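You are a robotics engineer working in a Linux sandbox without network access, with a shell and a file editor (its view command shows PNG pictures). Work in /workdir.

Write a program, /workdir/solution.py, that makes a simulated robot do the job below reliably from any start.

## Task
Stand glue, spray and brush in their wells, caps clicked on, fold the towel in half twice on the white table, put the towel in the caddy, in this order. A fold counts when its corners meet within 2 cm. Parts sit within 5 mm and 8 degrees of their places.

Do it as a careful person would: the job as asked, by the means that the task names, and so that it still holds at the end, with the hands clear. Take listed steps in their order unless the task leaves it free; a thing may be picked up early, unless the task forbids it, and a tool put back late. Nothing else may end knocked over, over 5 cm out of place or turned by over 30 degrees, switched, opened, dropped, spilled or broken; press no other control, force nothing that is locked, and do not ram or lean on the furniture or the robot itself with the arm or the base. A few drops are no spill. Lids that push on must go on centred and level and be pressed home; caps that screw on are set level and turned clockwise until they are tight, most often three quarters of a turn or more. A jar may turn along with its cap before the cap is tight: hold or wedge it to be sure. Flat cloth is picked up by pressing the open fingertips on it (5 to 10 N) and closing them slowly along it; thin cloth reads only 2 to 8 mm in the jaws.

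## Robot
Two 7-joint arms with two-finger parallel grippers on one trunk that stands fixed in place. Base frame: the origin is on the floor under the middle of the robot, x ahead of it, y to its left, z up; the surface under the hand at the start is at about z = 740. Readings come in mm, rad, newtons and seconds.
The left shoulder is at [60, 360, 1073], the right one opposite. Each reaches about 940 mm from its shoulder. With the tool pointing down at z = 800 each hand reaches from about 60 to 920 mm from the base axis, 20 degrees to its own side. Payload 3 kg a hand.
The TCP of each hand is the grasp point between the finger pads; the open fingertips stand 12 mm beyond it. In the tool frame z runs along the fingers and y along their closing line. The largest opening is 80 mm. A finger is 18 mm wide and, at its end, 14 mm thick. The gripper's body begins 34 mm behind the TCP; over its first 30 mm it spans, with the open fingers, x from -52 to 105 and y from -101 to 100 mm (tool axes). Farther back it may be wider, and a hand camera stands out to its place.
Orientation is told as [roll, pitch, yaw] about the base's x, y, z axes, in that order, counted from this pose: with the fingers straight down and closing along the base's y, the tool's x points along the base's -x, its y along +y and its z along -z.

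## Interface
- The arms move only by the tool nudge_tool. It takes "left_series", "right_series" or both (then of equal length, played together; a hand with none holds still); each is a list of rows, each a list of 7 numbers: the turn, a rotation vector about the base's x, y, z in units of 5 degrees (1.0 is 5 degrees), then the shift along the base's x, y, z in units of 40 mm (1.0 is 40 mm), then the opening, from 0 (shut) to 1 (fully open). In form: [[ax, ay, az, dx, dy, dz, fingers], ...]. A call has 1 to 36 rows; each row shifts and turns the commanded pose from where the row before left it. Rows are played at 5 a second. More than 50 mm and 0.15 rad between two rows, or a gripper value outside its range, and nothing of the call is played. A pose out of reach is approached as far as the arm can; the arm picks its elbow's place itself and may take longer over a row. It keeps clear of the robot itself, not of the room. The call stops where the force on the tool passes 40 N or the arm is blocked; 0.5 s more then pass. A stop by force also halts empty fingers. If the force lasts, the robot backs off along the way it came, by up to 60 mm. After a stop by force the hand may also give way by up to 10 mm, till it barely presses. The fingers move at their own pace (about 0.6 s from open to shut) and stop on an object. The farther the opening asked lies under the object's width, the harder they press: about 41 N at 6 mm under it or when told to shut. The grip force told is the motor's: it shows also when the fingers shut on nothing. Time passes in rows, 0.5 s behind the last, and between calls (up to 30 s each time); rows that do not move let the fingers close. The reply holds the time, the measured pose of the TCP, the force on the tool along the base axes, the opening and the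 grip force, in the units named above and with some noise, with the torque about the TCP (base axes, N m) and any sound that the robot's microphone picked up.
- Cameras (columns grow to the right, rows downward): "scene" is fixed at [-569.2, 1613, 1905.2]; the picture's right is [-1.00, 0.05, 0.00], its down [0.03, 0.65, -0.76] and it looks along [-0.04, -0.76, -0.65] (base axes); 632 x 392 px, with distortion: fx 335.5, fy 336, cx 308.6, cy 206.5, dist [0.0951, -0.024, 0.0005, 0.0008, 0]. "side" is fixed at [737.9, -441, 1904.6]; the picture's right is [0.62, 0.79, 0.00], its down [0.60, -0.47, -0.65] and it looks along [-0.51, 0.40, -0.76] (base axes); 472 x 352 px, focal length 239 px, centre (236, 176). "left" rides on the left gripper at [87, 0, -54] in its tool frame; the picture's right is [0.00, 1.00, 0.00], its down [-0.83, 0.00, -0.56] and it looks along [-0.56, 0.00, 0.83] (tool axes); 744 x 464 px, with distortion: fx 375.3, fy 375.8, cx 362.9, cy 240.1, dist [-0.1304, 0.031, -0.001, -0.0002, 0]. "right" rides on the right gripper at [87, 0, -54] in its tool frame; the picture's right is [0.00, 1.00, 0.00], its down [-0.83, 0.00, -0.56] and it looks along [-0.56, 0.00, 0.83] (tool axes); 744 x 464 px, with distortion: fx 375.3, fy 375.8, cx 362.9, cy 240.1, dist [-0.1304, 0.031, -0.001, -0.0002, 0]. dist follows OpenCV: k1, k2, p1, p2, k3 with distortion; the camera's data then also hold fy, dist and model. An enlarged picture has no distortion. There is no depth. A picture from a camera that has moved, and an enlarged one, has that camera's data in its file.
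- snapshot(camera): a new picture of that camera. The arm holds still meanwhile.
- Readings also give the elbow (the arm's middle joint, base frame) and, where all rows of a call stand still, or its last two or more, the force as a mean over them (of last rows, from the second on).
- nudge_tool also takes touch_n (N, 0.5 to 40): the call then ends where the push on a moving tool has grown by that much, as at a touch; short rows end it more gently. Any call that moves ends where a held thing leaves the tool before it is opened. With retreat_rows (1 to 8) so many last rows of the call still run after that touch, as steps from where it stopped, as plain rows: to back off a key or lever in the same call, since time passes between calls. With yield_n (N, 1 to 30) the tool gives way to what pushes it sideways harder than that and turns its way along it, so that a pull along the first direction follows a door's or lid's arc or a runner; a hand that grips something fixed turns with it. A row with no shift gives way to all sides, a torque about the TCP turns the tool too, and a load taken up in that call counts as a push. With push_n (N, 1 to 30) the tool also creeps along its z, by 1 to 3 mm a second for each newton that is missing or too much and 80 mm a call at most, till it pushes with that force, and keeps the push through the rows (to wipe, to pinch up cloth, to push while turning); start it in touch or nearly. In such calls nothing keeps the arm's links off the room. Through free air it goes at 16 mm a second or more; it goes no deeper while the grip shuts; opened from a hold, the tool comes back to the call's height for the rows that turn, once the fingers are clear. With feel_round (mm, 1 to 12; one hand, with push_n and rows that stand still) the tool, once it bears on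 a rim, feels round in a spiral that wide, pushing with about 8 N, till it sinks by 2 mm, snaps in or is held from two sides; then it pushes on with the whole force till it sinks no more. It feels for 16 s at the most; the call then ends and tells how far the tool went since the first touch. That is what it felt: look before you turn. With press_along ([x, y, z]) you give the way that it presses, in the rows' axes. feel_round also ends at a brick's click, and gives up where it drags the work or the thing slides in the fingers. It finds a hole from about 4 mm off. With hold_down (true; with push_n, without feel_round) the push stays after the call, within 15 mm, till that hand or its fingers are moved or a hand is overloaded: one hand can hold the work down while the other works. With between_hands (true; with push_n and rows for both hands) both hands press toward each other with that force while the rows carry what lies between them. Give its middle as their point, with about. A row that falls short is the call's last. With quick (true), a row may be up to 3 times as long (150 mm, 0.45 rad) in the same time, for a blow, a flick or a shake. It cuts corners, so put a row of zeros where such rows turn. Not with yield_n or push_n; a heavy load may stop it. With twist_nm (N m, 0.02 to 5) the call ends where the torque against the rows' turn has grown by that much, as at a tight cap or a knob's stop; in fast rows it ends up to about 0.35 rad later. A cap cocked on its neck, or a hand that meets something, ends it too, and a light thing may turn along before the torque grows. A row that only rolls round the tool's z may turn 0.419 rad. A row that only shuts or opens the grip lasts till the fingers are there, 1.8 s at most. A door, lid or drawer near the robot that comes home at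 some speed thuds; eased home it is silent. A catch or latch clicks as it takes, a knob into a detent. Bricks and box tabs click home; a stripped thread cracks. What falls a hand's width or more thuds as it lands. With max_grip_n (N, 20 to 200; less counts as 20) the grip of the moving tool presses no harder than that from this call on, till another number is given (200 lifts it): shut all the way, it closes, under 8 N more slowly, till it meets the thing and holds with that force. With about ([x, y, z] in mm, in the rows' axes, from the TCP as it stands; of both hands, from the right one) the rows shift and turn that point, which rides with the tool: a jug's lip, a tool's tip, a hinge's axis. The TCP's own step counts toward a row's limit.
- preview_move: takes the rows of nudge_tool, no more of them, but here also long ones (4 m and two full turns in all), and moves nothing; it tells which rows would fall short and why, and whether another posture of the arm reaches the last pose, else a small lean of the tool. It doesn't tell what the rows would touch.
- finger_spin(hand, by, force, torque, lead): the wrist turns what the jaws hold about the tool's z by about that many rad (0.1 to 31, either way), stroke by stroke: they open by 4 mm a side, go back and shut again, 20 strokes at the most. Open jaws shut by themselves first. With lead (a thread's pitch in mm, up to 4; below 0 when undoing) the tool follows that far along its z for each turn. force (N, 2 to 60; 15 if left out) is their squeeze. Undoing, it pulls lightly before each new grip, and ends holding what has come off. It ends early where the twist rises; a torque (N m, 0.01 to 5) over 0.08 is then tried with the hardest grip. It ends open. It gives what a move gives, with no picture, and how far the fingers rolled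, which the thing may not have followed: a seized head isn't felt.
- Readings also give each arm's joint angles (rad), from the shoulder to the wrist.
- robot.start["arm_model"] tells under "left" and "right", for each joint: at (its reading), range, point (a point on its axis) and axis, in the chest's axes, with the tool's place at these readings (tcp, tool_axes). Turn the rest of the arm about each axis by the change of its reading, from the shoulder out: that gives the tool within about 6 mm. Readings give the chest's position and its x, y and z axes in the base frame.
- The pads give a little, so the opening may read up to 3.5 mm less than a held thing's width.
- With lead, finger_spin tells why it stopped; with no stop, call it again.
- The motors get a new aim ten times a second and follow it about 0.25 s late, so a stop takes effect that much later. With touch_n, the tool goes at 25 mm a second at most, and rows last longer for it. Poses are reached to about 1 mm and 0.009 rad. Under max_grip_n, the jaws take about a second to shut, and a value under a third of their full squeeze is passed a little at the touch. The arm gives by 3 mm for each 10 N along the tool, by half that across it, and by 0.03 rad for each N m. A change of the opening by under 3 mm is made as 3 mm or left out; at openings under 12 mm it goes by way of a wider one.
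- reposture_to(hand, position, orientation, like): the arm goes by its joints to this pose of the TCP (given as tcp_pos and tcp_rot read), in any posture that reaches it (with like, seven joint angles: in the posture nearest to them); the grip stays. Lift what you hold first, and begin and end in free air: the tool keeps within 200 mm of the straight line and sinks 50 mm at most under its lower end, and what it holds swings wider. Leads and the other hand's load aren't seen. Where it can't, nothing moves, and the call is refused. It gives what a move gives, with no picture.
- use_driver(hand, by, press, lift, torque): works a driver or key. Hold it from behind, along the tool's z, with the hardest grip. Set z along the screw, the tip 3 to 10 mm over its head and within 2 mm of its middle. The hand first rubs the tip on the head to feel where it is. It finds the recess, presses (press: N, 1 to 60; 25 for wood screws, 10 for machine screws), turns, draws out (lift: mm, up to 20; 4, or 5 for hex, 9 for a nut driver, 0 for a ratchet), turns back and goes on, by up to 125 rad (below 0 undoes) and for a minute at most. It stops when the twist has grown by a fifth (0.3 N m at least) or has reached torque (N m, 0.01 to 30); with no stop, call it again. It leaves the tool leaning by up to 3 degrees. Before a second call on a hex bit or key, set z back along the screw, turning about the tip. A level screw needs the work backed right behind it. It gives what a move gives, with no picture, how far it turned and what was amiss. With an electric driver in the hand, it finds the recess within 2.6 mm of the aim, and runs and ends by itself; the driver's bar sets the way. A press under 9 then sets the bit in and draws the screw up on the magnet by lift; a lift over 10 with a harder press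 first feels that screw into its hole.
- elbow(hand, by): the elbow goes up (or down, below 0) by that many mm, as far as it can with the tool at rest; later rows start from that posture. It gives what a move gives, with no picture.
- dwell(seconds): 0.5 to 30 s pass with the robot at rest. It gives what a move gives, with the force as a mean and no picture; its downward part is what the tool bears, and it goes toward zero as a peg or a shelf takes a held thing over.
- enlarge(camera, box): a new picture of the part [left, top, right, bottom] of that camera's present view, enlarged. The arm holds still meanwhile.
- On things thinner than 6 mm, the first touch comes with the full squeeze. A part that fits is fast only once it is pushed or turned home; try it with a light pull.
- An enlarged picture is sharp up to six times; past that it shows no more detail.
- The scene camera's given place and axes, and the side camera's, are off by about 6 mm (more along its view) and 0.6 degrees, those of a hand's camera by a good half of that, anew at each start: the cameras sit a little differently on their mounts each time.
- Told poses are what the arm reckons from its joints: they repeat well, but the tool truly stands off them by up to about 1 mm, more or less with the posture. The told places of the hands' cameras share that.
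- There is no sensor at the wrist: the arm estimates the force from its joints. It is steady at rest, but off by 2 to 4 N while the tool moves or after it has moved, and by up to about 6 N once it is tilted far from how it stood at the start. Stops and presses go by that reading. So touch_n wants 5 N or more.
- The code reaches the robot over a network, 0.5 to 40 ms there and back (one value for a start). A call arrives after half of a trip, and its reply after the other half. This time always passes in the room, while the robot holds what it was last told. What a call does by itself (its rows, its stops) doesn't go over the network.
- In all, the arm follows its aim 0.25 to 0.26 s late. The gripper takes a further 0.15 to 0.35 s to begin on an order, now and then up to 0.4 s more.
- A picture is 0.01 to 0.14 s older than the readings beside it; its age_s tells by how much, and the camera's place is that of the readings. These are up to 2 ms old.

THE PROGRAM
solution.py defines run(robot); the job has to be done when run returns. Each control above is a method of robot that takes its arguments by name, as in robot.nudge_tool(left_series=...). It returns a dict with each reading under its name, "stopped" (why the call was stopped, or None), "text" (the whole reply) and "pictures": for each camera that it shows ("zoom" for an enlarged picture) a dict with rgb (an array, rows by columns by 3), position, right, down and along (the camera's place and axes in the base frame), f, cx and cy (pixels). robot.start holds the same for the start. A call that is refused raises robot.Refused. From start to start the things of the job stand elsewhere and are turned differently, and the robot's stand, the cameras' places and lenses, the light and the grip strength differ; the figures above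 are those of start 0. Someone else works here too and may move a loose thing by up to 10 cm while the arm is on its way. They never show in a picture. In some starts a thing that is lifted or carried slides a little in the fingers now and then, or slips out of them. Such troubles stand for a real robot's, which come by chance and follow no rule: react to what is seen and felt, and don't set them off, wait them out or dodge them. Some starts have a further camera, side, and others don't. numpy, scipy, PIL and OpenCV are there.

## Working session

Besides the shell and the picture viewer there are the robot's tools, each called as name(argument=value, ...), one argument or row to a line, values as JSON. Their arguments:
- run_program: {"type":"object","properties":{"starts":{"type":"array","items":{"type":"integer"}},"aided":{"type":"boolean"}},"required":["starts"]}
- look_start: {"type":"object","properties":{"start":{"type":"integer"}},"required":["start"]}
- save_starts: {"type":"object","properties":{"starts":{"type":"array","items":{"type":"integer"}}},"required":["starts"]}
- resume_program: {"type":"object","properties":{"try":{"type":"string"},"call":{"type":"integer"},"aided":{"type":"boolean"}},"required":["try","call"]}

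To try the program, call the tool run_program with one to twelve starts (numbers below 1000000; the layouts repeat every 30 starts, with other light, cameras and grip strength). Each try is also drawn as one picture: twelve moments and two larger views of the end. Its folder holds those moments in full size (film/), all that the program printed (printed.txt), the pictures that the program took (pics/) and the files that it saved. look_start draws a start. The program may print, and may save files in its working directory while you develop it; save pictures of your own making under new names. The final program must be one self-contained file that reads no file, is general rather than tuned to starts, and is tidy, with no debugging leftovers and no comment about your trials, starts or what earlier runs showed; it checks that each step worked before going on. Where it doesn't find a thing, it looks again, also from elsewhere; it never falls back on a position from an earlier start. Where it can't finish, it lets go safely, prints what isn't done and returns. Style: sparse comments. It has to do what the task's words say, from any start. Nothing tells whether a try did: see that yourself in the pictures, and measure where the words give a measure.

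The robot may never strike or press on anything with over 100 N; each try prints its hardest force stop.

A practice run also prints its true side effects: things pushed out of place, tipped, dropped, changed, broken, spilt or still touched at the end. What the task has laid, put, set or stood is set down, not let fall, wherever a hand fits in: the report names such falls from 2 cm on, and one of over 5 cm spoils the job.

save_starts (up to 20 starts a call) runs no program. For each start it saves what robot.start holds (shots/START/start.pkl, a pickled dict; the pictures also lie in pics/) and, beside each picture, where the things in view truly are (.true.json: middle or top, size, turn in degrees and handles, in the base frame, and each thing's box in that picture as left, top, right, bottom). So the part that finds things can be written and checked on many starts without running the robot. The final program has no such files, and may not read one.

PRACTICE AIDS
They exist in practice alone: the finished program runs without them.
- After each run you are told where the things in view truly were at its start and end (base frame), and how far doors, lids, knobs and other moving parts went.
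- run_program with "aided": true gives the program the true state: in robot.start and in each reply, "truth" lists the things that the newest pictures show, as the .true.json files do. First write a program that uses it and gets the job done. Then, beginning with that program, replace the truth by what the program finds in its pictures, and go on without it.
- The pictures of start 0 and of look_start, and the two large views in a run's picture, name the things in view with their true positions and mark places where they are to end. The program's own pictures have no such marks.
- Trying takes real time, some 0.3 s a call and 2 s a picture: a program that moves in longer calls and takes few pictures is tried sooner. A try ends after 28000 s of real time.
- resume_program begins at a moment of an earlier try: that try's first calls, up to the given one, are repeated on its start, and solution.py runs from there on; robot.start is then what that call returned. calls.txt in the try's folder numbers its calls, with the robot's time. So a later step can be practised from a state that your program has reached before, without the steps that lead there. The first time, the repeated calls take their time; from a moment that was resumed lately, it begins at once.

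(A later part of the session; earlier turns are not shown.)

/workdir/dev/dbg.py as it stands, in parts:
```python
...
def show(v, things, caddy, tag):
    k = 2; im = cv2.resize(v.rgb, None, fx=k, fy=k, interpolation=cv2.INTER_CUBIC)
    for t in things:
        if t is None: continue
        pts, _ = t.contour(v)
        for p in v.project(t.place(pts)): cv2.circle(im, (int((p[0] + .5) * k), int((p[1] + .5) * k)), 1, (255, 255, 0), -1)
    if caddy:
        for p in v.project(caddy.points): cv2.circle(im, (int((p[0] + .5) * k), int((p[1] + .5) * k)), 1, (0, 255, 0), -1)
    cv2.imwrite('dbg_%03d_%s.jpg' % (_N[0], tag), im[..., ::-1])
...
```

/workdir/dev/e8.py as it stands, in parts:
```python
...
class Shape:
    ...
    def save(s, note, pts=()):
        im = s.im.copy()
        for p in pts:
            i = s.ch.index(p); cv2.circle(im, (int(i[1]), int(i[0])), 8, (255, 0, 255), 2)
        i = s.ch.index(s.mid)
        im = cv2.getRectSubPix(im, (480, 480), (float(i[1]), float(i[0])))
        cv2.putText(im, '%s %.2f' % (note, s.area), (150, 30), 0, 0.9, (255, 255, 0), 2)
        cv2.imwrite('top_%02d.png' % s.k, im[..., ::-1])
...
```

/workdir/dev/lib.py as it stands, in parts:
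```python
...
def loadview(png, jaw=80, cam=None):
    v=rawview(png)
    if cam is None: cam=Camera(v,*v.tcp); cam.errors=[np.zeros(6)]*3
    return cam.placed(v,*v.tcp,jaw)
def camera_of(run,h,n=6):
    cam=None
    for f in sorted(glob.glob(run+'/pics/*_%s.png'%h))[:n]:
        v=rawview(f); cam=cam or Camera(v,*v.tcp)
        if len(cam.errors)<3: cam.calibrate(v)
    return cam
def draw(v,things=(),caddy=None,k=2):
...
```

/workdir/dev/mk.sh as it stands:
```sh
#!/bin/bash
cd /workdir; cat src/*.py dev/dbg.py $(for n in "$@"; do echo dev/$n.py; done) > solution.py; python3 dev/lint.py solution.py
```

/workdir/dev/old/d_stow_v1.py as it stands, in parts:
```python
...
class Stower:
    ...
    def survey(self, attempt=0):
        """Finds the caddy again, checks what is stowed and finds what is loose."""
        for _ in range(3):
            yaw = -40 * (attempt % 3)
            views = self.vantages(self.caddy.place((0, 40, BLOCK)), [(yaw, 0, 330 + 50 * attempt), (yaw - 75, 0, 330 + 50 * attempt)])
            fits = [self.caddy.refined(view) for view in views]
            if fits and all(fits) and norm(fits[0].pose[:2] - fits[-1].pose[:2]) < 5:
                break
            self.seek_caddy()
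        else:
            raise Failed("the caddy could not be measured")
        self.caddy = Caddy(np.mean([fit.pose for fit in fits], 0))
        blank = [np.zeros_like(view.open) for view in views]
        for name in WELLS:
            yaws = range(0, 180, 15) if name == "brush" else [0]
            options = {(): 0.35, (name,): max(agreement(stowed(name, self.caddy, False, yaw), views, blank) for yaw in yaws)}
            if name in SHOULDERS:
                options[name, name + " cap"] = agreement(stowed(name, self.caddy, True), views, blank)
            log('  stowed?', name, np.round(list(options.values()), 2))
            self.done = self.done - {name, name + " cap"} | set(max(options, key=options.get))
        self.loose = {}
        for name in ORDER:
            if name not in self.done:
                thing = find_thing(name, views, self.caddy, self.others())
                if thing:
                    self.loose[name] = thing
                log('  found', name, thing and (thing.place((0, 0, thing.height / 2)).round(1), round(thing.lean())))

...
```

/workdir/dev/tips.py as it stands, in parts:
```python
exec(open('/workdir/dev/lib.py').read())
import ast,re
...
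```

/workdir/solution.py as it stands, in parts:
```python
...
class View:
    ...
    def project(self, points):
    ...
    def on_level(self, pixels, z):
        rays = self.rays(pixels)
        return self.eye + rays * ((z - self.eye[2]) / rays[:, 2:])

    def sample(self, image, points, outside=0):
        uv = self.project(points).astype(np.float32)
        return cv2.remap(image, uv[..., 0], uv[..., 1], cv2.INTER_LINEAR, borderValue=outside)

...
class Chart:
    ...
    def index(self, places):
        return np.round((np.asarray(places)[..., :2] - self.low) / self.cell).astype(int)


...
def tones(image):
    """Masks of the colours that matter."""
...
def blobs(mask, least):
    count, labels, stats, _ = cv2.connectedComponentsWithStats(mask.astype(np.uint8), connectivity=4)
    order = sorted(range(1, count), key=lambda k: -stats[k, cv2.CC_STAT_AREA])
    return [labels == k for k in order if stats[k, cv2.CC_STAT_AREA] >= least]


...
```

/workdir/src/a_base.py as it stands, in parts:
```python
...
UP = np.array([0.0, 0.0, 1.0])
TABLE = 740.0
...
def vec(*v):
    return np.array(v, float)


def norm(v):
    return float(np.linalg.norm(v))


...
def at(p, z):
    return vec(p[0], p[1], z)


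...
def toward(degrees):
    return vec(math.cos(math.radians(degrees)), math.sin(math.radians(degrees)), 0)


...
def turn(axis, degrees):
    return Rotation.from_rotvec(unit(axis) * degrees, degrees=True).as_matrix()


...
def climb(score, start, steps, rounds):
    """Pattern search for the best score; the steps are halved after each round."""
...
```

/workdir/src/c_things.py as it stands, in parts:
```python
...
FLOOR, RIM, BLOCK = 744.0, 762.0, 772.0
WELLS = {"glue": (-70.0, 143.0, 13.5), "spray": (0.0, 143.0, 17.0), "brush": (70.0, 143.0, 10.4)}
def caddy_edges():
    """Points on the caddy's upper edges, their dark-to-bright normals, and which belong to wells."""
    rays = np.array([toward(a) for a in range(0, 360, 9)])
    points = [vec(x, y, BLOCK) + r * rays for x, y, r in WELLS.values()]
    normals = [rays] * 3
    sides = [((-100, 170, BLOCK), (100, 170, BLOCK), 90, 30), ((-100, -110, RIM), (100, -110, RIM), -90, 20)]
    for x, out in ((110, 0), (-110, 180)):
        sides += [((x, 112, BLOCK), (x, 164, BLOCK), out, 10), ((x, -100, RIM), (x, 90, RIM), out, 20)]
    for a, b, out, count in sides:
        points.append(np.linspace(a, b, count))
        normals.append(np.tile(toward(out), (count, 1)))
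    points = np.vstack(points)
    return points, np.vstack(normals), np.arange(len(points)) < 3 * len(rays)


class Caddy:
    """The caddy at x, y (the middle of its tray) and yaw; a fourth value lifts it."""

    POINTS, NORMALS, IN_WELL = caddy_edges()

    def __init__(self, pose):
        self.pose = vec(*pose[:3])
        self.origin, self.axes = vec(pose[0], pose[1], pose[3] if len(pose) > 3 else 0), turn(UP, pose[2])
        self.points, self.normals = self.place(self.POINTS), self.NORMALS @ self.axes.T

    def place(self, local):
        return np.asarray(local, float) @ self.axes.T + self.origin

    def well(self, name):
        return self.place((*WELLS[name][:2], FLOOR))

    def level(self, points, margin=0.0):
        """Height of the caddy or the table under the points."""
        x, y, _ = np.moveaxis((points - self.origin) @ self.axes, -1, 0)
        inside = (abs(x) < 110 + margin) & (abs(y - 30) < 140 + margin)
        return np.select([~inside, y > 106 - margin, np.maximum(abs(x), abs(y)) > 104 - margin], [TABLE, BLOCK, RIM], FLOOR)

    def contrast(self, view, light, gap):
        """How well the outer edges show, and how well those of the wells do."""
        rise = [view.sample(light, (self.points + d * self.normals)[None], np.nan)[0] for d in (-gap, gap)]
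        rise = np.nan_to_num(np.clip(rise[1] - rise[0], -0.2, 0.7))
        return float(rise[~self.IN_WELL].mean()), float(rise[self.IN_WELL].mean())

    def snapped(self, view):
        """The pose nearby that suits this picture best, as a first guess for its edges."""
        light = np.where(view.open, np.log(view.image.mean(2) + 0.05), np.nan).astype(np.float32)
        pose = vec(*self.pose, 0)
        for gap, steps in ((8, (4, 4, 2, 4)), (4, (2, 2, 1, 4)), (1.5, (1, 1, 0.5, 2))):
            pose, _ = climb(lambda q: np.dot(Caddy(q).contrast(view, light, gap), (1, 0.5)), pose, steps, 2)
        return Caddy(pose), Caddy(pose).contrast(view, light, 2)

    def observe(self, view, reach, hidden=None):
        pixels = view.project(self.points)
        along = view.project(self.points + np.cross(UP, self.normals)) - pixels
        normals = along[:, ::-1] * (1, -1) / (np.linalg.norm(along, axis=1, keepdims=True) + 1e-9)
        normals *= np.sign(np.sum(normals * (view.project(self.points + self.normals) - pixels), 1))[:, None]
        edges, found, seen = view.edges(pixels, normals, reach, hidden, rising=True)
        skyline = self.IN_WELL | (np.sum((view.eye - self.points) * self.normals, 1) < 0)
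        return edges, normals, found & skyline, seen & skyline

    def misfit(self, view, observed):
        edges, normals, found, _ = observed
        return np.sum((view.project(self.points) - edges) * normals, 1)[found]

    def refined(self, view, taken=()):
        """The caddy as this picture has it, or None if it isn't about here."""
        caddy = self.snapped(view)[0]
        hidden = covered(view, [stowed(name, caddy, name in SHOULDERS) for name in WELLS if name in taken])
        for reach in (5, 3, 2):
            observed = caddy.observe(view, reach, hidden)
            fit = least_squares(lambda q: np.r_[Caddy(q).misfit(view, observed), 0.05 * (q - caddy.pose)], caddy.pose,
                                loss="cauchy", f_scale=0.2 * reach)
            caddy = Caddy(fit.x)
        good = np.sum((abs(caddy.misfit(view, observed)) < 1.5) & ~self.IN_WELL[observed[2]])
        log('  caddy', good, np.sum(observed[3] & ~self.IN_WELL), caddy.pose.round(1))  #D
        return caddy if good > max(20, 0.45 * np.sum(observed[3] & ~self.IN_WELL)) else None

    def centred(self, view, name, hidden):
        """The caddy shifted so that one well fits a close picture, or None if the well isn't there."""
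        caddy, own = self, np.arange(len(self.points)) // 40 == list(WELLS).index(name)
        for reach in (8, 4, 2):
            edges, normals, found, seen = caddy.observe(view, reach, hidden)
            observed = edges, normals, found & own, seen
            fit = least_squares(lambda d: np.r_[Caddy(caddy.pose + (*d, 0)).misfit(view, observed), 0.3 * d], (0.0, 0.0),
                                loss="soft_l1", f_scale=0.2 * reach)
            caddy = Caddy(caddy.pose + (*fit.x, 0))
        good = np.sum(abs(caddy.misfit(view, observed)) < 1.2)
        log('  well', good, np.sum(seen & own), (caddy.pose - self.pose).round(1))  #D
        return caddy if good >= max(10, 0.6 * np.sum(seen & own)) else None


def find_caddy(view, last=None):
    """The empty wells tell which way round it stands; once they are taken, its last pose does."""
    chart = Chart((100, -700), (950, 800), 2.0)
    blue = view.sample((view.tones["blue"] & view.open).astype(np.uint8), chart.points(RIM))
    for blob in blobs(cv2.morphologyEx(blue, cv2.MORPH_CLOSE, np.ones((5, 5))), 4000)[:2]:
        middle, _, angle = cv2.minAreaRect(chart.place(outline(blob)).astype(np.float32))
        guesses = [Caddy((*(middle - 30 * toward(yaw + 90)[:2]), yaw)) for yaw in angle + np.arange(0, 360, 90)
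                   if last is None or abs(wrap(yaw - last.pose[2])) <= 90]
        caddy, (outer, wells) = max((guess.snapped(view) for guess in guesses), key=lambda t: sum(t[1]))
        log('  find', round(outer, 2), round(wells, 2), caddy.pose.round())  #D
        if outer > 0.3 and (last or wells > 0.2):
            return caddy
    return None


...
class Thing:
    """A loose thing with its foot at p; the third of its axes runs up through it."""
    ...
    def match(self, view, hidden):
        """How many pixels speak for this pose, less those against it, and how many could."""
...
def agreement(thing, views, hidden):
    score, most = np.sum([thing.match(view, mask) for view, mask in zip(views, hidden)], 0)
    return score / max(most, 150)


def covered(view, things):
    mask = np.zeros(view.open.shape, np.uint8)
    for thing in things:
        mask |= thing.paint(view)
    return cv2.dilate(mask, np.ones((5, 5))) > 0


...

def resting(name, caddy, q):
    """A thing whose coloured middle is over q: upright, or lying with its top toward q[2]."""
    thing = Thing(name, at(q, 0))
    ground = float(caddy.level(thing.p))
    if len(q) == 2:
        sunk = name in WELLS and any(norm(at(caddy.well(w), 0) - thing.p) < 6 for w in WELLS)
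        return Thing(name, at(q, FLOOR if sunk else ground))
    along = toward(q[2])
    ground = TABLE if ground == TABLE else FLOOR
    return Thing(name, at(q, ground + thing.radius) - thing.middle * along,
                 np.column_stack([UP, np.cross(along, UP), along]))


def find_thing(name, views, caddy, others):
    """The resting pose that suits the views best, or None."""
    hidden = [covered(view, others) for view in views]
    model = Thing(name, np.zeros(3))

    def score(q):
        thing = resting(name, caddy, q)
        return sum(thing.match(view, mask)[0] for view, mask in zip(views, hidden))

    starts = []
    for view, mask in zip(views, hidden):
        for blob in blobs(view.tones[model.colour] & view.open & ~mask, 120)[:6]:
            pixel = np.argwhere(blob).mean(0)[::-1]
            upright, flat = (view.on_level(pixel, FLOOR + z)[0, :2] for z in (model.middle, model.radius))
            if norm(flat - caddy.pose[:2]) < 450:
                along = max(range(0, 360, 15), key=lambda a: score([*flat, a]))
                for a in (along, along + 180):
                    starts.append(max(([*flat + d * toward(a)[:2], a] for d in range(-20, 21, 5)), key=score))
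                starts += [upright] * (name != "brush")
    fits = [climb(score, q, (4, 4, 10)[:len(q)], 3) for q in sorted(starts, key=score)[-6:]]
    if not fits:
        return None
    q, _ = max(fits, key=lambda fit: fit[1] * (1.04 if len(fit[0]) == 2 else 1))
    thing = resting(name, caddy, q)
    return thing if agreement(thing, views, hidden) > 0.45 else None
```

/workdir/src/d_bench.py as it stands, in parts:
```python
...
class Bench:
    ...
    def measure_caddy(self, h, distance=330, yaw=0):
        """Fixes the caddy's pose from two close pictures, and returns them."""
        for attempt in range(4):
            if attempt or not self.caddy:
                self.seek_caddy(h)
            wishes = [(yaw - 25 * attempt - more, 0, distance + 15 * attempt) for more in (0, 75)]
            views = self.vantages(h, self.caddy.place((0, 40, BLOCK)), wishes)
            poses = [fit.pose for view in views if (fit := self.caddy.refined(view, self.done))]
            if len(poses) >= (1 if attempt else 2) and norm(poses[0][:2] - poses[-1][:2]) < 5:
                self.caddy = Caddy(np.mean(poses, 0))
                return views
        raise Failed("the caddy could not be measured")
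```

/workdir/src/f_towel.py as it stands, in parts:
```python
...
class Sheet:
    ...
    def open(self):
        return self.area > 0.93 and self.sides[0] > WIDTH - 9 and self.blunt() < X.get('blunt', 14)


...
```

View /workdir/view/a.png

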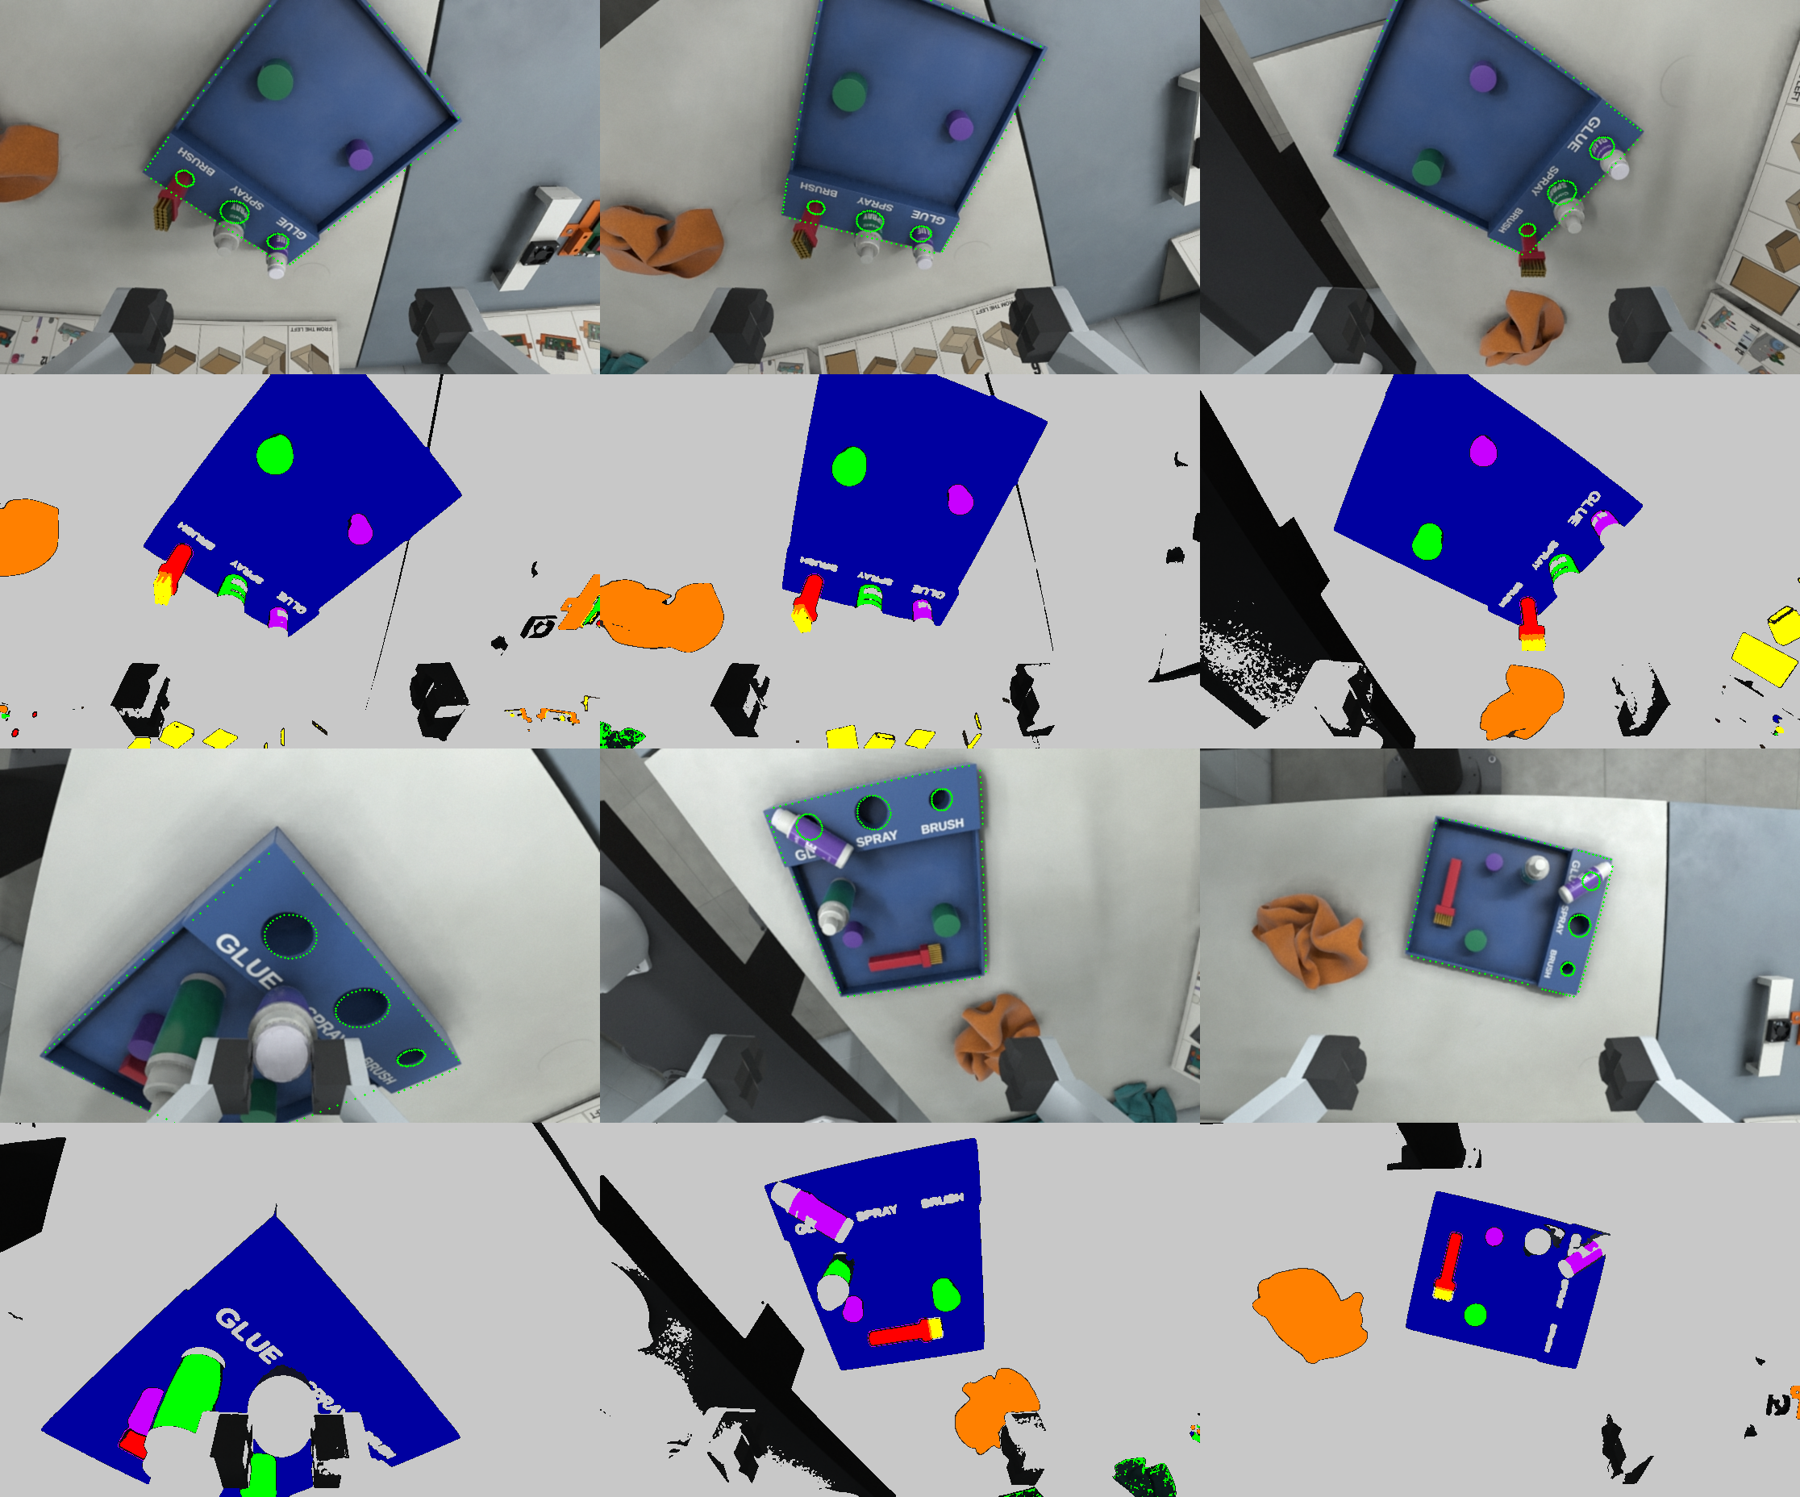

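```bash
cd /workdir; python3 - <<'E'
p='src/c_things.py'; s=open(p).read()
a=s.index('class Caddy:'); b=s.index('def find_caddy')
s=s[:a]+'''class Caddy:
    """The caddy at x, y (the middle of its tray) and yaw."""

    POINTS, NORMALS, IN_WELL = caddy_edges()

    def __init__(self, pose):
        self.pose, self.origin, self.axes = vec(*pose), at(pose, 0), turn(UP, pose[2])
        self.normals = self.NORMALS @ self.axes.T

    def place(self, local):
        return np.asarray(local, float) @ self.axes.T + self.origin

    def local(self, points):
        return (points - self.origin) @ self.axes

    def well(self, name):
        return self.place((*WELLS[name][:2], FLOOR))

    def level(self, points, margin=0.0):
        """Height of the caddy or the table under the points."""
        x, y, _ = np.moveaxis(self.local(points), -1, 0)
        inside = (abs(x) < 110 + margin) & (abs(y - 30) < 140 + margin)
        return np.select([~inside, y > 106 - margin, np.maximum(abs(x), abs(y)) > 104 - margin], [TABLE, BLOCK, RIM], FLOOR)

    def points(self, view):
        """The edges that show against their background: of a side that faces the camera, that is its foot."""
        points = self.place(self.POINTS)
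        points[~self.IN_WELL & (np.sum((view.eye - points) * self.normals, 1) > 0), 2] = TABLE
        return points

    def contrast(self, view, light, gap):
        """How well the outer edges show, and how well those of the wells do."""
        rise = [view.sample(light, (self.points(view) + d * self.normals)[None], np.nan)[0] for d in (-gap, gap)]
        rise = np.nan_to_num(np.clip(rise[1] - rise[0], -0.2, 0.7))
        return float(rise[~self.IN_WELL].mean()), float(rise[self.IN_WELL].mean())

    def snapped(self, view):
        """The pose nearby that suits this picture best, as a first guess for its edges."""
        light = np.where(view.open, np.log(view.image.mean(2) + 0.05), np.nan).astype(np.float32)
        pose = self.pose
        for gap, steps in ((8, (4, 4, 2)), (4, (2, 2, 1)), (2, (1, 1, 0.5))):
            pose, _ = climb(lambda q: np.dot(Caddy(q).contrast(view, light, gap), (1, 0.3)), pose, steps, 2)
        return Caddy(pose), Caddy(pose).contrast(view, light, 3)

    def observe(self, view, reach, hidden):
        points = self.points(view)
        pixels = view.project(points)
        along = view.project(points + np.cross(UP, self.normals)) - pixels
        normals = along[:, ::-1] * (1, -1) / (np.linalg.norm(along, axis=1, keepdims=True) + 1e-9)
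        normals *= np.sign(np.sum(normals * (view.project(points + self.normals) - pixels), 1))[:, None]
        return normals, *view.edges(pixels, normals, reach, hidden, rising=True)

    def fitted(self, view, hidden, used, moves, reaches):
        """The caddy moved to fit some of its edges, with how many of them fit and how many could."""
        caddy = self
        for reach in reaches:
            normals, edges, found, seen = caddy.observe(view, reach, hidden)

            def misfit(q):
                return np.sum((view.project(Caddy(caddy.pose + q @ moves).points(view)) - edges) * normals, 1)[found & used]

            q = least_squares(lambda q: np.r_[misfit(q), q], np.zeros(len(moves)), loss="soft_l1", f_scale=0.2 * reach).x
            good, caddy = np.sum(abs(misfit(q)) < 1.3), Caddy(caddy.pose + q @ moves)
        log('  caddy', good, np.sum(seen & used), caddy.pose.round(1))  #D
        return caddy, good, np.sum(seen & used)

    def refined(self, view):
        """The caddy as this picture has it, or None if it isn't about here."""
        caddy, good, most = self.snapped(view)[0].fitted(view, None, ~self.IN_WELL, 10 * np.eye(3), (5, 3, 2))
        return caddy if good > max(30, 0.55 * most) else None

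    def centred(self, view, name, hidden):
        """The caddy shifted so that one well fits a close picture, or None if the well isn't there."""
        own = np.arange(len(self.POINTS)) // 40 == list(WELLS).index(name)
        caddy, good, most = self.fitted(view, hidden, own, 3 * np.eye(3)[:2], (8, 4, 2))
        return caddy if good >= max(10, 0.6 * most) else None


'''+s[b:]
a=s.index('def resting')
s=s[:a]+'''def resting(name, caddy, q):
    """A thing with its coloured middle over q: upright, or with its top toward q[2], lifted by q[3] and raised by q[4]."""
    thing = Thing(name, at(q, 0))
    ground = float(caddy.level(thing.p))
    if len(q) == 2:
        sunk = name in WELLS and any(norm(at(caddy.well(w), 0) - thing.p) < 6 for w in WELLS)
        return Thing(name, at(q, FLOOR if sunk else ground))
    lift, pitch = (*q, 0, 0)[3:5]
    across = np.cross(toward(q[2]), UP)
    axes = turn(across, pitch) @ np.column_stack([UP, across, toward(q[2])])
    ground = FLOOR if ground == RIM or len(q) > 3 else ground
    return Thing(name, at(q, ground + lift + thing.radius) - thing.middle * axes[:, 2], axes)


def find_thing(name, views, caddy, others):
    """The resting pose that suits the views best, or None."""
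    hidden = [covered(view, others) for view in views]
    model = Thing(name, np.zeros(3))

    def score(q):
        thing = resting(name, caddy, q)
        return sum(thing.match(view, mask)[0] for view, mask in zip(views, hidden))

    starts = []
    for view, mask in zip(views, hidden):
        for blob, ground in itertools.product(blobs(view.tones[model.colour] & view.open & ~mask, 120)[:5], (FLOOR, BLOCK)):
            pixel = np.argwhere(blob).mean(0)[::-1]
            upright, flat = (view.on_level(pixel, ground + z)[0] for z in (model.middle, model.radius))
            if norm(flat[:2] - caddy.pose[:2]) < 550 and (ground == FLOOR or caddy.level(flat, 25) > FLOOR):
                along = max(range(0, 360, 15), key=lambda a: score([*flat[:2], a]))
                for a in (along, along + 180):
                    starts.append(max(([*(flat + d * toward(a))[:2], a] for d in range(-20, 21, 5)), key=score))
                starts += [upright[:2]] * (name != "brush")
    fits = [climb(score, q, (4, 4, 10)[:len(q)], 3) for q in sorted(starts, key=score)[-6:]]
    if not fits:
        return None
    q, value = max(fits, key=lambda fit: fit[1] * (1.04 if len(fit[0]) == 2 else 1))
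    if len(views) > 1 and agreement(resting(name, caddy, q), views, hidden) < 0.7:
        propped = [(*fit[0], lift, pitch) for fit in fits if len(fit[0]) == 3 for lift in (5, 15, 28) for pitch in (-25, 0, 25, 55)]
        for start in sorted(propped, key=score)[-3:]:
            q, value = max((q, value), (lambda fit: (fit[0], fit[1] / 1.12))(climb(score, start, (4, 4, 10, 4, 10), 3)), key=lambda fit: fit[1])
    thing = resting(name, caddy, q)
    return thing if agreement(thing, views, hidden) > 0.45 else None
'''
open(p,'w').write(s)
p='src/d_bench.py'; s=open(p).read()
s=s.replace("self.caddy.refined(view, self.done)","self.caddy.refined(view)"); open(p,'w').write(s)
for p in ('dev/lib.py','dev/dbg.py'):
    s=open(p).read().replace('caddy.points)','caddy.points(v))'); open(p,'w').write(s)
E
cat > /tmp/v2.py <<'E'
exec(open('/workdir/dev/lib.py').read())
log=lambda *a:None
import re
for run,pose in (('runs/084_start2',(457.5,165,-133)),('runs/084_start11',(468,179,-14)),('runs/084_start8',(629,24,1)),('runs/084_start6',(548,102,84))):
    cam=camera_of(run,'left'); out=[]
    for f in sorted(glob.glob(run+'/pics/*_left.png'))[2:]:
        v=loadview(f,80,cam)
        if v.eye[2]<1020: continue
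        c=Caddy(vec(*pose)+(4,-5,2)); r=c.refined(v); t=time.time(); fc=find_caddy(v,c)
        out.append('%s h%d %s %s'%(f[-12:-9],v.eye[2]-740,None if r is None else (r.pose-pose).round(1).tolist(),'X' if fc is None else int(norm(fc.pose[:2]-pose[:2]))))
    print(run,' | '.join(out))
E
python3 /tmp/v2.py
```

```text
runs/084_start2 013 h492 [-2.0, -6.2, 0.8] 2 | 017 h315 [-5.4, -3.5, 0.4] 5 | 022 h315 [-1.4, 1.2, -0.0] 2 | 052 h319 [-5.4, -3.2, 0.4] 5 | 057 h320 [-1.5, 1.3, -0.0] 2 | 086 h319 [-4.8, -3.3, 0.2] 5 | 091 h320 [-1.4, 1.3, -0.0] 1 | 127 h319 [-5.0, -3.9, 0.3] 5 | 131 h319 [-1.0, 1.3, 0.2] 2 | 136 h490 [1.3, -2.6, -0.8] 6 | 140 h332 [-4.1, -1.8, 1.2] 4 | 145 h332 [1.9, -1.1, -0.1] 2 | 149 h490 None 6 | 154 h343 [-0.3, 2.1, -0.7] 3 | 158 h343 [0.7, 1.5, 0.2] 3 | 163 h490 [-0.8, -4.5, 0.4] 6 | 167 h341 [-1.1, 1.2, 0.2] 2 | 171 h340 [4.3, -2.3, 0.2] 6
runs/084_start11 013 h493 None 2 | 017 h493 None 2 | 022 h493 [2.1, -3.3, 0.7] 3 | 026 h334 [-0.9, -1.9, 0.1] 2 | 031 h334 [-2.4, 0.4, 0.2] 2 | 056 h357 [-3.2, -0.6, 0.2] 4 | 061 h356 None 1 | 066 h492 None 3 | 070 h492 None 2 | 075 h376 [-2.6, 0.1, 0.2] 2 | 079 h376 [2.9, 0.4, 0.2] 2 | 109 h320 [-2.6, -1.2, 0.3] 2 | 114 h320 [-2.6, 0.4, 0.2] 3 | 119 h384 None X | 131 h391 [-0.5, 1.8, 1.0] 3 | 136 h391 [2.6, 0.6, 0.2] 2 | 144 h427 [-2.5, -2.3, 0.2] 3 | 148 h427 [-4.3, -3.6, 0.1] 2 | 153 h384 [6.4, -4.5, 1.7] X | 165 h427 [-3.4, -0.9, 0.1] 3 | 170 h427 None 2 | 174 h492 None 4 | 179 h492 None 3 | 183 h492 None 2 | 187 h493 [1.6, -3.2, 0.8] 4 | 192 h450 None 3 | 196 h450 [1.6, -0.7, 0.1] 1 | 201 h493 None 3 | 205 h459 [1.9, -0.1, 0.2] 0 | 209 h459 [3.2, 0.7, 0.1] 2 | 214 h384 None X | 218 h384 [-2.5, -2.6, 0.3] 3 | 226 h427 [-2.2, 0.8, 0.4] 1 | 230 h426 [2.4, 0.4, 0.3] 1 | 238 h426 [-1.5, 2.4, 0.2] 3 | 242 h427 [-4.0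, -3.5, 0.1] 2
runs/084_start8 013 h504 [4.0, 0.1, 0.4] 0 | 017 h326 [-0.5, 0.2, -0.4] 1 | 022 h326 [0.5, 0.4, -0.4] 2 | 046 h365 [0.6, 0.9, -0.5] 2 | 050 h365 [5.5, -0.2, -0.5] X | 080 h330 [-0.0, 0.1, -0.4] 0 | 085 h330 [0.6, -0.2, -0.4] 2 | 115 h329 [-0.5, -0.1, -0.4] 0 | 120 h330 [0.6, -0.2, -0.4] 2 | 166 h365 [0.8, 1.0, -0.4] 2 | 170 h365 [5.2, -0.3, -0.5] 5 | 178 h401 [4.1, 1.9, -0.4] 3 | 182 h401 [6.2, 0.9, -0.3] 5 | 192 h503 [4.3, 0.5, 0.8] 4 | 196 h502 [3.2, 0.4, 0.6] 1 | 201 h407 [6.7, 2.0, -0.4] 7 | 205 h407 [6.4, 0.6, -0.5] 5 | 213 h434 [-0.3, -0.0, -0.4] 1 | 217 h435 [1.5, 1.7, -0.2] 3 | 225 h434 [0.3, 0.7, -0.3] 1 | 229 h435 [5.0, 1.9, -0.4] 5 | 238 h502 [4.3, 0.4, 0.8] 5 | 242 h502 [4.5, 0.2, 0.3] 0 | 246 h450 [1.6, 2.0, 0.1] 2 | 251 h450 [6.0, 1.4, -0.5] 5 | 258 h436 [0.7, 1.7, -0.3] 3 | 262 h435 [6.5, 1.2, -0.3] 5 | 270 h435 [-0.4, -0.3, -0.4] 1 | 274 h436 [3.8, 1.8, -0.4] 3
runs/084_start6 013 h496 [2.4, 3.4, 0.8] 3 | 017 h316 [2.8, 1.3, 0.6] 1 | 022 h316 [1.2, -0.6, 0.3] 1 | 052 h324 [2.8, 1.7, 0.6] 1 | 057 h323 [1.5, -2.1, 0.7] 2 | 087 h323 [2.6, 1.6, 0.6] 2 | 092 h324 [1.6, -0.8, 0.3] 2 | 128 h323 [2.7, 1.5, 0.6] 1 | 132 h323 [1.8, -1.0, 0.3] 1 | 161 h323 [2.8, 1.6, 0.5] 1 | 165 h324 [1.5, -1.8, 0.7] 2 | 195 h323 [2.8, 1.6, 0.5] 1 | 199 h323 [1.6, -1.6, 0.5] 2
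```

```bash
cd /workdir; cat > /tmp/v1.py <<'E'
exec(open('/workdir/dev/lib.py').read())
ims=[]
for run,pose,f in (('runs/084_start2',(457,165,-133),'017'),('runs/084_start8',(629,24,1),'201')):
    cam=camera_of(run,'left')
    v=loadview(f'{run}/pics/{f}_left.png',80,cam); im=draw(v,(),Caddy(pose),2); ims.append(im[:750,250:1200])
    print(run, (v.eye-at(pose,0))@Caddy(pose).axes)
    n,e,found,seen=Caddy(pose).observe(v,6,None); d=np.sum((e-v.project(Caddy(pose).points(v)))*n,1)
    for a,b in ((0,40),(40,80),(80,120),(120,150),(150,170),(170,180),(180,200),(200,210),(210,230)): print(a,d[a:b][found[a:b]].round(1)[::2])
Image.fromarray(np.hstack(ims)).save('view/a.png')
E
python3 /tmp/v1.py
```

```text
runs/084_start2 [  98.85  -65.15 1055.78]
0 [ 2.   1.5  1.   0.2 -0.7 -1.5 -1.7 -2.  -2.  -2.2 -2.5 -2.2 -2.  -1.2 -0.5  0.2  1.   1.2  1.7  1.7]
40 [ 2.2  1.7  1.   0.2 -0.7 -1.2 -1.7 -2.  -2.2 -2.5 -2.5 -2.2 -1.7 -1.2 -0.5  0.2  1.   1.2  1.7  2.2]
80 [ 2.5  2.   1.2  0.2 -0.5 -1.  -1.5 -2.  -2.2 -2.7 -2.7 -2.5 -2.  -1.2 -0.5  0.2  1.   1.5  2.   2.5]
120 [-1.2 -1.2 -1.  -1.  -1.  -1.  -1.  -1.  -0.7 -1.  -1.  -0.7 -0.7 -0.5 -0.7]
150 [-3.7 -3.2 -3.2 -3.2 -3.5 -3.2 -3.2]
170 [5.7 2.7]
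180 [-2.2 -2.2 -2.5 -2.7 -2.2 -2.2 -2.2]
200 [-2.2 -2.2 -2.2 -2.2 -2.5]
210 [-5.7 -5.7 -5.7 -5.5 -5.5 -3.5]
runs/084_start8 [  59.52  226.46 1147.98]
0 [ 2.2  2.7  3.   3.   2.5 -4.2  0.  -0.7 -2.7 -2.7 -0.5 -0.5  2.7  2.2  0.7  2.2]
40 [ 5.7  3.2  3.5  3.   2.7  2.2  0.5  2.   0.2  5.5 -5.  -5.2  3.5  1.7  4. ]
80 [ 2.5  2.5  2.7  2.2  1.5  0.5 -0.5 -1.2 -1.7 -2.7 -2.7 -2.7 -2.7 -2.5 -2.  -1.5 -0.7  0.   1.   2. ]
120 [ 2.5 -2.5  2.2  2.2  1.7  1.7  1.7  2.   1.7  1.7 -3.5  1.5 -4.   1.5  1. ]
150 [-2.  -3.2 -3.5 -1.2 -1.2 -1.  -1.5 -1.  -1.  -1. ]
170 [4.7]
180 [-2.7  5.5 -2.5 -2.5 -2.  -2.  -2.  -2. ]
200 [-1.7 -2.  -2.  -2.  -2.2]
210 [-2.7 -3.  -3.2 -3.5 -3.5 -3.7 -4.  -4.2 -4.5 -4.5]
```

View /workdir/view/a.png

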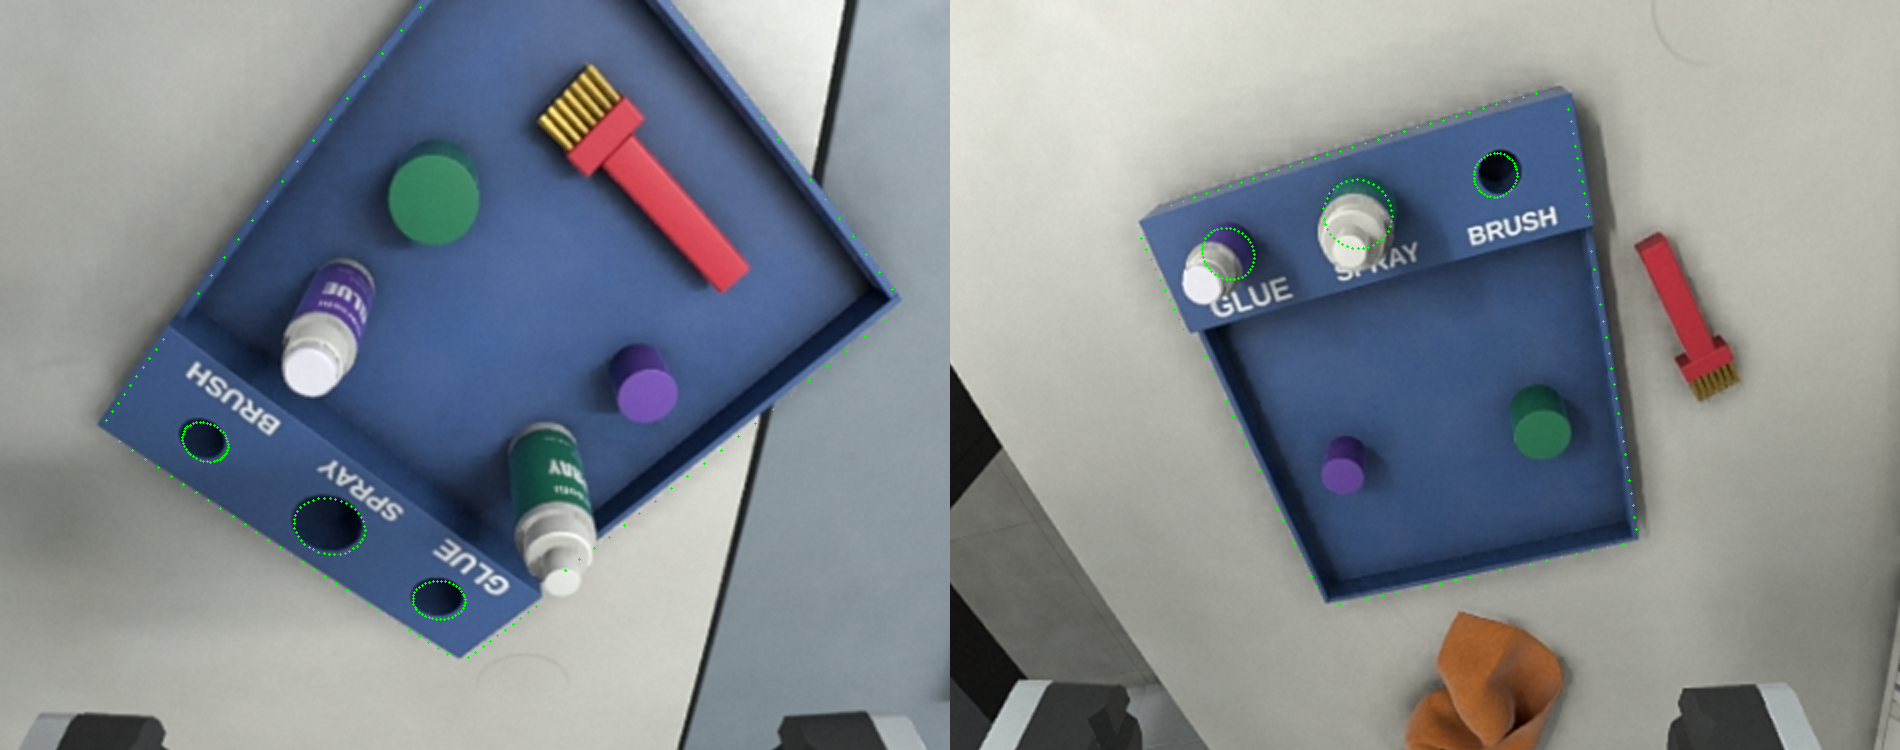

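```bash
cd /workdir; python3 - <<'E'
p='src/c_things.py'; s=open(p).read()
s=s.replace('''((-100, -110, RIM), (100, -110, RIM), -90, 20)]
    for x, out in ((110, 0), (-110, 180)):
        sides += [((x, 112, BLOCK), (x, 164, BLOCK), out, 10), ((x, -100, RIM), (x, 90, RIM), out, 20)]''','''((-100, -107, RIM), (100, -107, RIM), -90, 20)]
    for s, out in ((1, 0), (-1, 180)):
        sides += [((110 * s, 112, BLOCK), (110 * s, 164, BLOCK), out, 10), ((107 * s, -100, RIM), (107 * s, 90, RIM), out, 20)]''')
open(p,'w').write(s)
E
python3 /tmp/v2.py; python3 /tmp/v1.py | grep -v "^0 \|^40\|^80"
```

```text
runs/084_start2 013 h492 [-3.1, -2.0, -0.1] 3 | 017 h315 [-3.0, -1.4, 0.0] 2 | 022 h315 [-1.5, 0.8, 0.1] 1 | 052 h319 [-2.9, -1.2, -0.0] 4 | 057 h320 [-1.4, 0.9, 0.0] 2 | 086 h319 [-2.6, -1.6, -0.1] 2 | 091 h320 [-1.4, 0.7, 0.1] 2 | 127 h319 [-2.5, -1.7, 0.3] 2 | 131 h319 [-0.9, 0.8, 0.3] 1 | 136 h490 [-2.5, -2.2, 0.2] 3 | 140 h332 [-1.7, -0.5, 0.1] 2 | 145 h332 [-1.3, -0.2, 0.4] 1 | 149 h490 [-2.4, -2.5, 0.1] 3 | 154 h343 [-1.4, -0.0, 0.3] 1 | 158 h343 [2.1, 3.0, -0.2] 3 | 163 h490 [-2.6, -2.0, 0.1] 2 | 167 h341 [-0.8, 0.3, 0.3] 2 | 171 h340 [2.9, 1.6, -0.4] 3
runs/084_start11 013 h493 [-2.1, -1.5, 0.2] 3 | 017 h493 [-2.4, -1.7, 0.2] 3 | 022 h493 [-2.1, -3.3, 0.2] 4 | 026 h334 [0.8, -1.8, 0.3] 1 | 031 h334 [-1.3, -0.6, 0.7] 1 | 056 h357 [0.4, -1.5, 0.0] 1 | 061 h356 [-2.8, -1.7, 0.1] 3 | 066 h492 [-2.3, -1.7, 0.2] 3 | 070 h492 [-2.1, -1.6, 0.2] 2 | 075 h376 [-1.6, -0.4, 0.5] 2 | 079 h376 [-2.1, 1.6, 0.1] 3 | 109 h320 [1.4, -1.7, 0.1] 2 | 114 h320 [-1.8, -0.1, 0.5] 1 | 119 h384 [7.8, -5.2, 2.4] X | 131 h391 [-2.8, -2.8, 0.4] 3 | 136 h391 [-0.9, 1.5, 0.1] 3 | 144 h427 [-1.2, -2.1, 0.7] 2 | 148 h427 [-3.2, -3.7, 0.5] 2 | 153 h384 None X | 165 h427 [-2.5, -1.1, 0.4] 4 | 170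 h427 [-2.8, 1.6, 0.1] 4 | 174 h492 [-2.2, -1.4, 0.2] 3 | 179 h492 [-2.1, -1.4, 0.1] 3 | 183 h492 [-3.3, -5.0, 0.2] 3 | 187 h493 [-2.1, -4.4, 0.4] X | 192 h450 [-2.5, -2.1, 0.4] 3 | 196 h450 [-3.3, 0.7, 0.0] 3 | 201 h493 [-2.2, -1.4, 0.2] 3 | 205 h459 [-3.2, 0.8, 0.0] 3 | 209 h459 [-0.3, 1.9, -0.0] 1 | 214 h384 None X | 218 h384 [-1.5, -3.8, 0.7] 3 | 226 h427 [-3.0, -4.1, 0.5] 2 | 230 h426 [-0.9, 1.3, 0.2] 1 | 238 h426 [-0.8, -1.6, 0.8] 2 | 242 h427 [-2.8, -3.6, 0.4] 2
runs/084_start8 013 h504 [2.4, 0.1, -0.3] 1 | 017 h326 [3.7, 0.6, -0.5] 2 | 022 h326 [0.6, 0.2, -0.4] 1 | 046 h365 [1.9, 1.0, -0.2] 2 | 050 h365 [1.0, -0.5, -0.5] 0 | 080 h330 [3.9, 0.5, -0.5] 3 | 085 h330 [0.7, -0.3, -0.4] 0 | 115 h329 [3.5, 0.4, -0.5] 2 | 120 h330 [0.7, -0.4, -0.3] 0 | 166 h365 [2.1, 1.1, -0.2] 2 | 170 h365 [0.9, -0.6, -0.5] 0 | 178 h401 [0.7, 1.7, -0.4] 3 | 182 h401 [3.4, 1.2, -0.6] 4 | 192 h503 [0.7, -0.6, -0.4] 0 | 196 h502 [1.7, 0.3, 0.0] 2 | 201 h407 [1.0, 1.7, -0.5] 3 | 205 h407 [4.3, 1.0, -0.8] 4 | 213 h434 [0.6, 0.3, -0.1] 2 | 217 h435 [0.6, 1.4, -0.4] 2 | 225 h434 [3.2, 0.5, -0.4] 2 | 229 h435 [0.8, 1.7, -0.6] 2 | 238 h502 [0.7, -0.8, -0.4] 0 | 242 h502 [2.4, 0.1, -0.3] 1 | 246 h450 [0.5, 1.6, -0.3] 2 | 251 h450 [2.8, 1.5, -0.5] 4 | 258 h436 [-0.1, 1.3, -0.6] 2 | 262 h435 [3.7, 1.4, -0.7] 4 | 270 h435 [-2.4, -0.1, -1.0] 0 | 274 h436 [0.4, 1.4, -0.4] 2
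runs/084_start6 013 h496 [2.2, 3.3, 0.7] 3 | 017 h316 [3.1, 1.4, 0.7] 3 | 022 h316 [0.8, -3.4, 0.6] 2 | 052 h324 [2.9, 1.9, 0.6] 3 | 057 h323 [1.1, -3.3, 0.6] 2 | 087 h323 [2.8, 1.8, 0.6] 3 | 092 h324 [1.1, -3.3, 0.5] 2 | 128 h323 [2.8, 1.6, 0.7] 2 | 132 h323 [1.2, -3.5, 0.6] 3 | 161 h323 [2.9, 1.7, 0.6] 2 | 165 h324 [1.1, -3.0, 0.5] 2 | 195 h323 [3.0, 1.8, 0.6] 2 | 199 h323 [1.1, -3.2, 0.5] 2
runs/084_start2 [  98.85  -65.15 1055.78]
120 [-1.2 -1.2 -1.  -1.  -1.  -1.  -1.  -1.  -0.7 -1.  -1.  -0.7 -0.7 -0.5 -0.7]
150 [0.  0.7 0.7 0.7 0.7 1.  1.2 1.2]
170 [5.7 2.7]
180 [2.  2.2 1.2 1.  1.2 2.2 2.  1.7]
200 [-2.2 -2.2 -2.2 -2.2 -2.5]
210 [-3.2 -3.2 -3.2 -3.2 -3.2 -3.  -3.2 -3.  -3.   0.7]
runs/084_start8 [  59.52  226.46 1147.98]
120 [ 2.5 -2.5  2.2  2.2  1.7  1.7  1.7  2.   1.7  1.7 -3.5  1.5 -4.   1.5  1. ]
150 [-0.5  0.  -2.   0.5  0.5  0.5  0.2  0.5  0.7  0.7]
170 [4.7]
180 [-0.5 -0.7 -0.2  0.5  0.   0.2  0.7  0.5  0.7  1.2]
200 [-1.7 -2.  -2.  -2.  -2.2]
210 [-0.7 -1.2 -1.2 -1.2 -1.2 -1.5 -1.7 -2.  -2.  -2.2]
```

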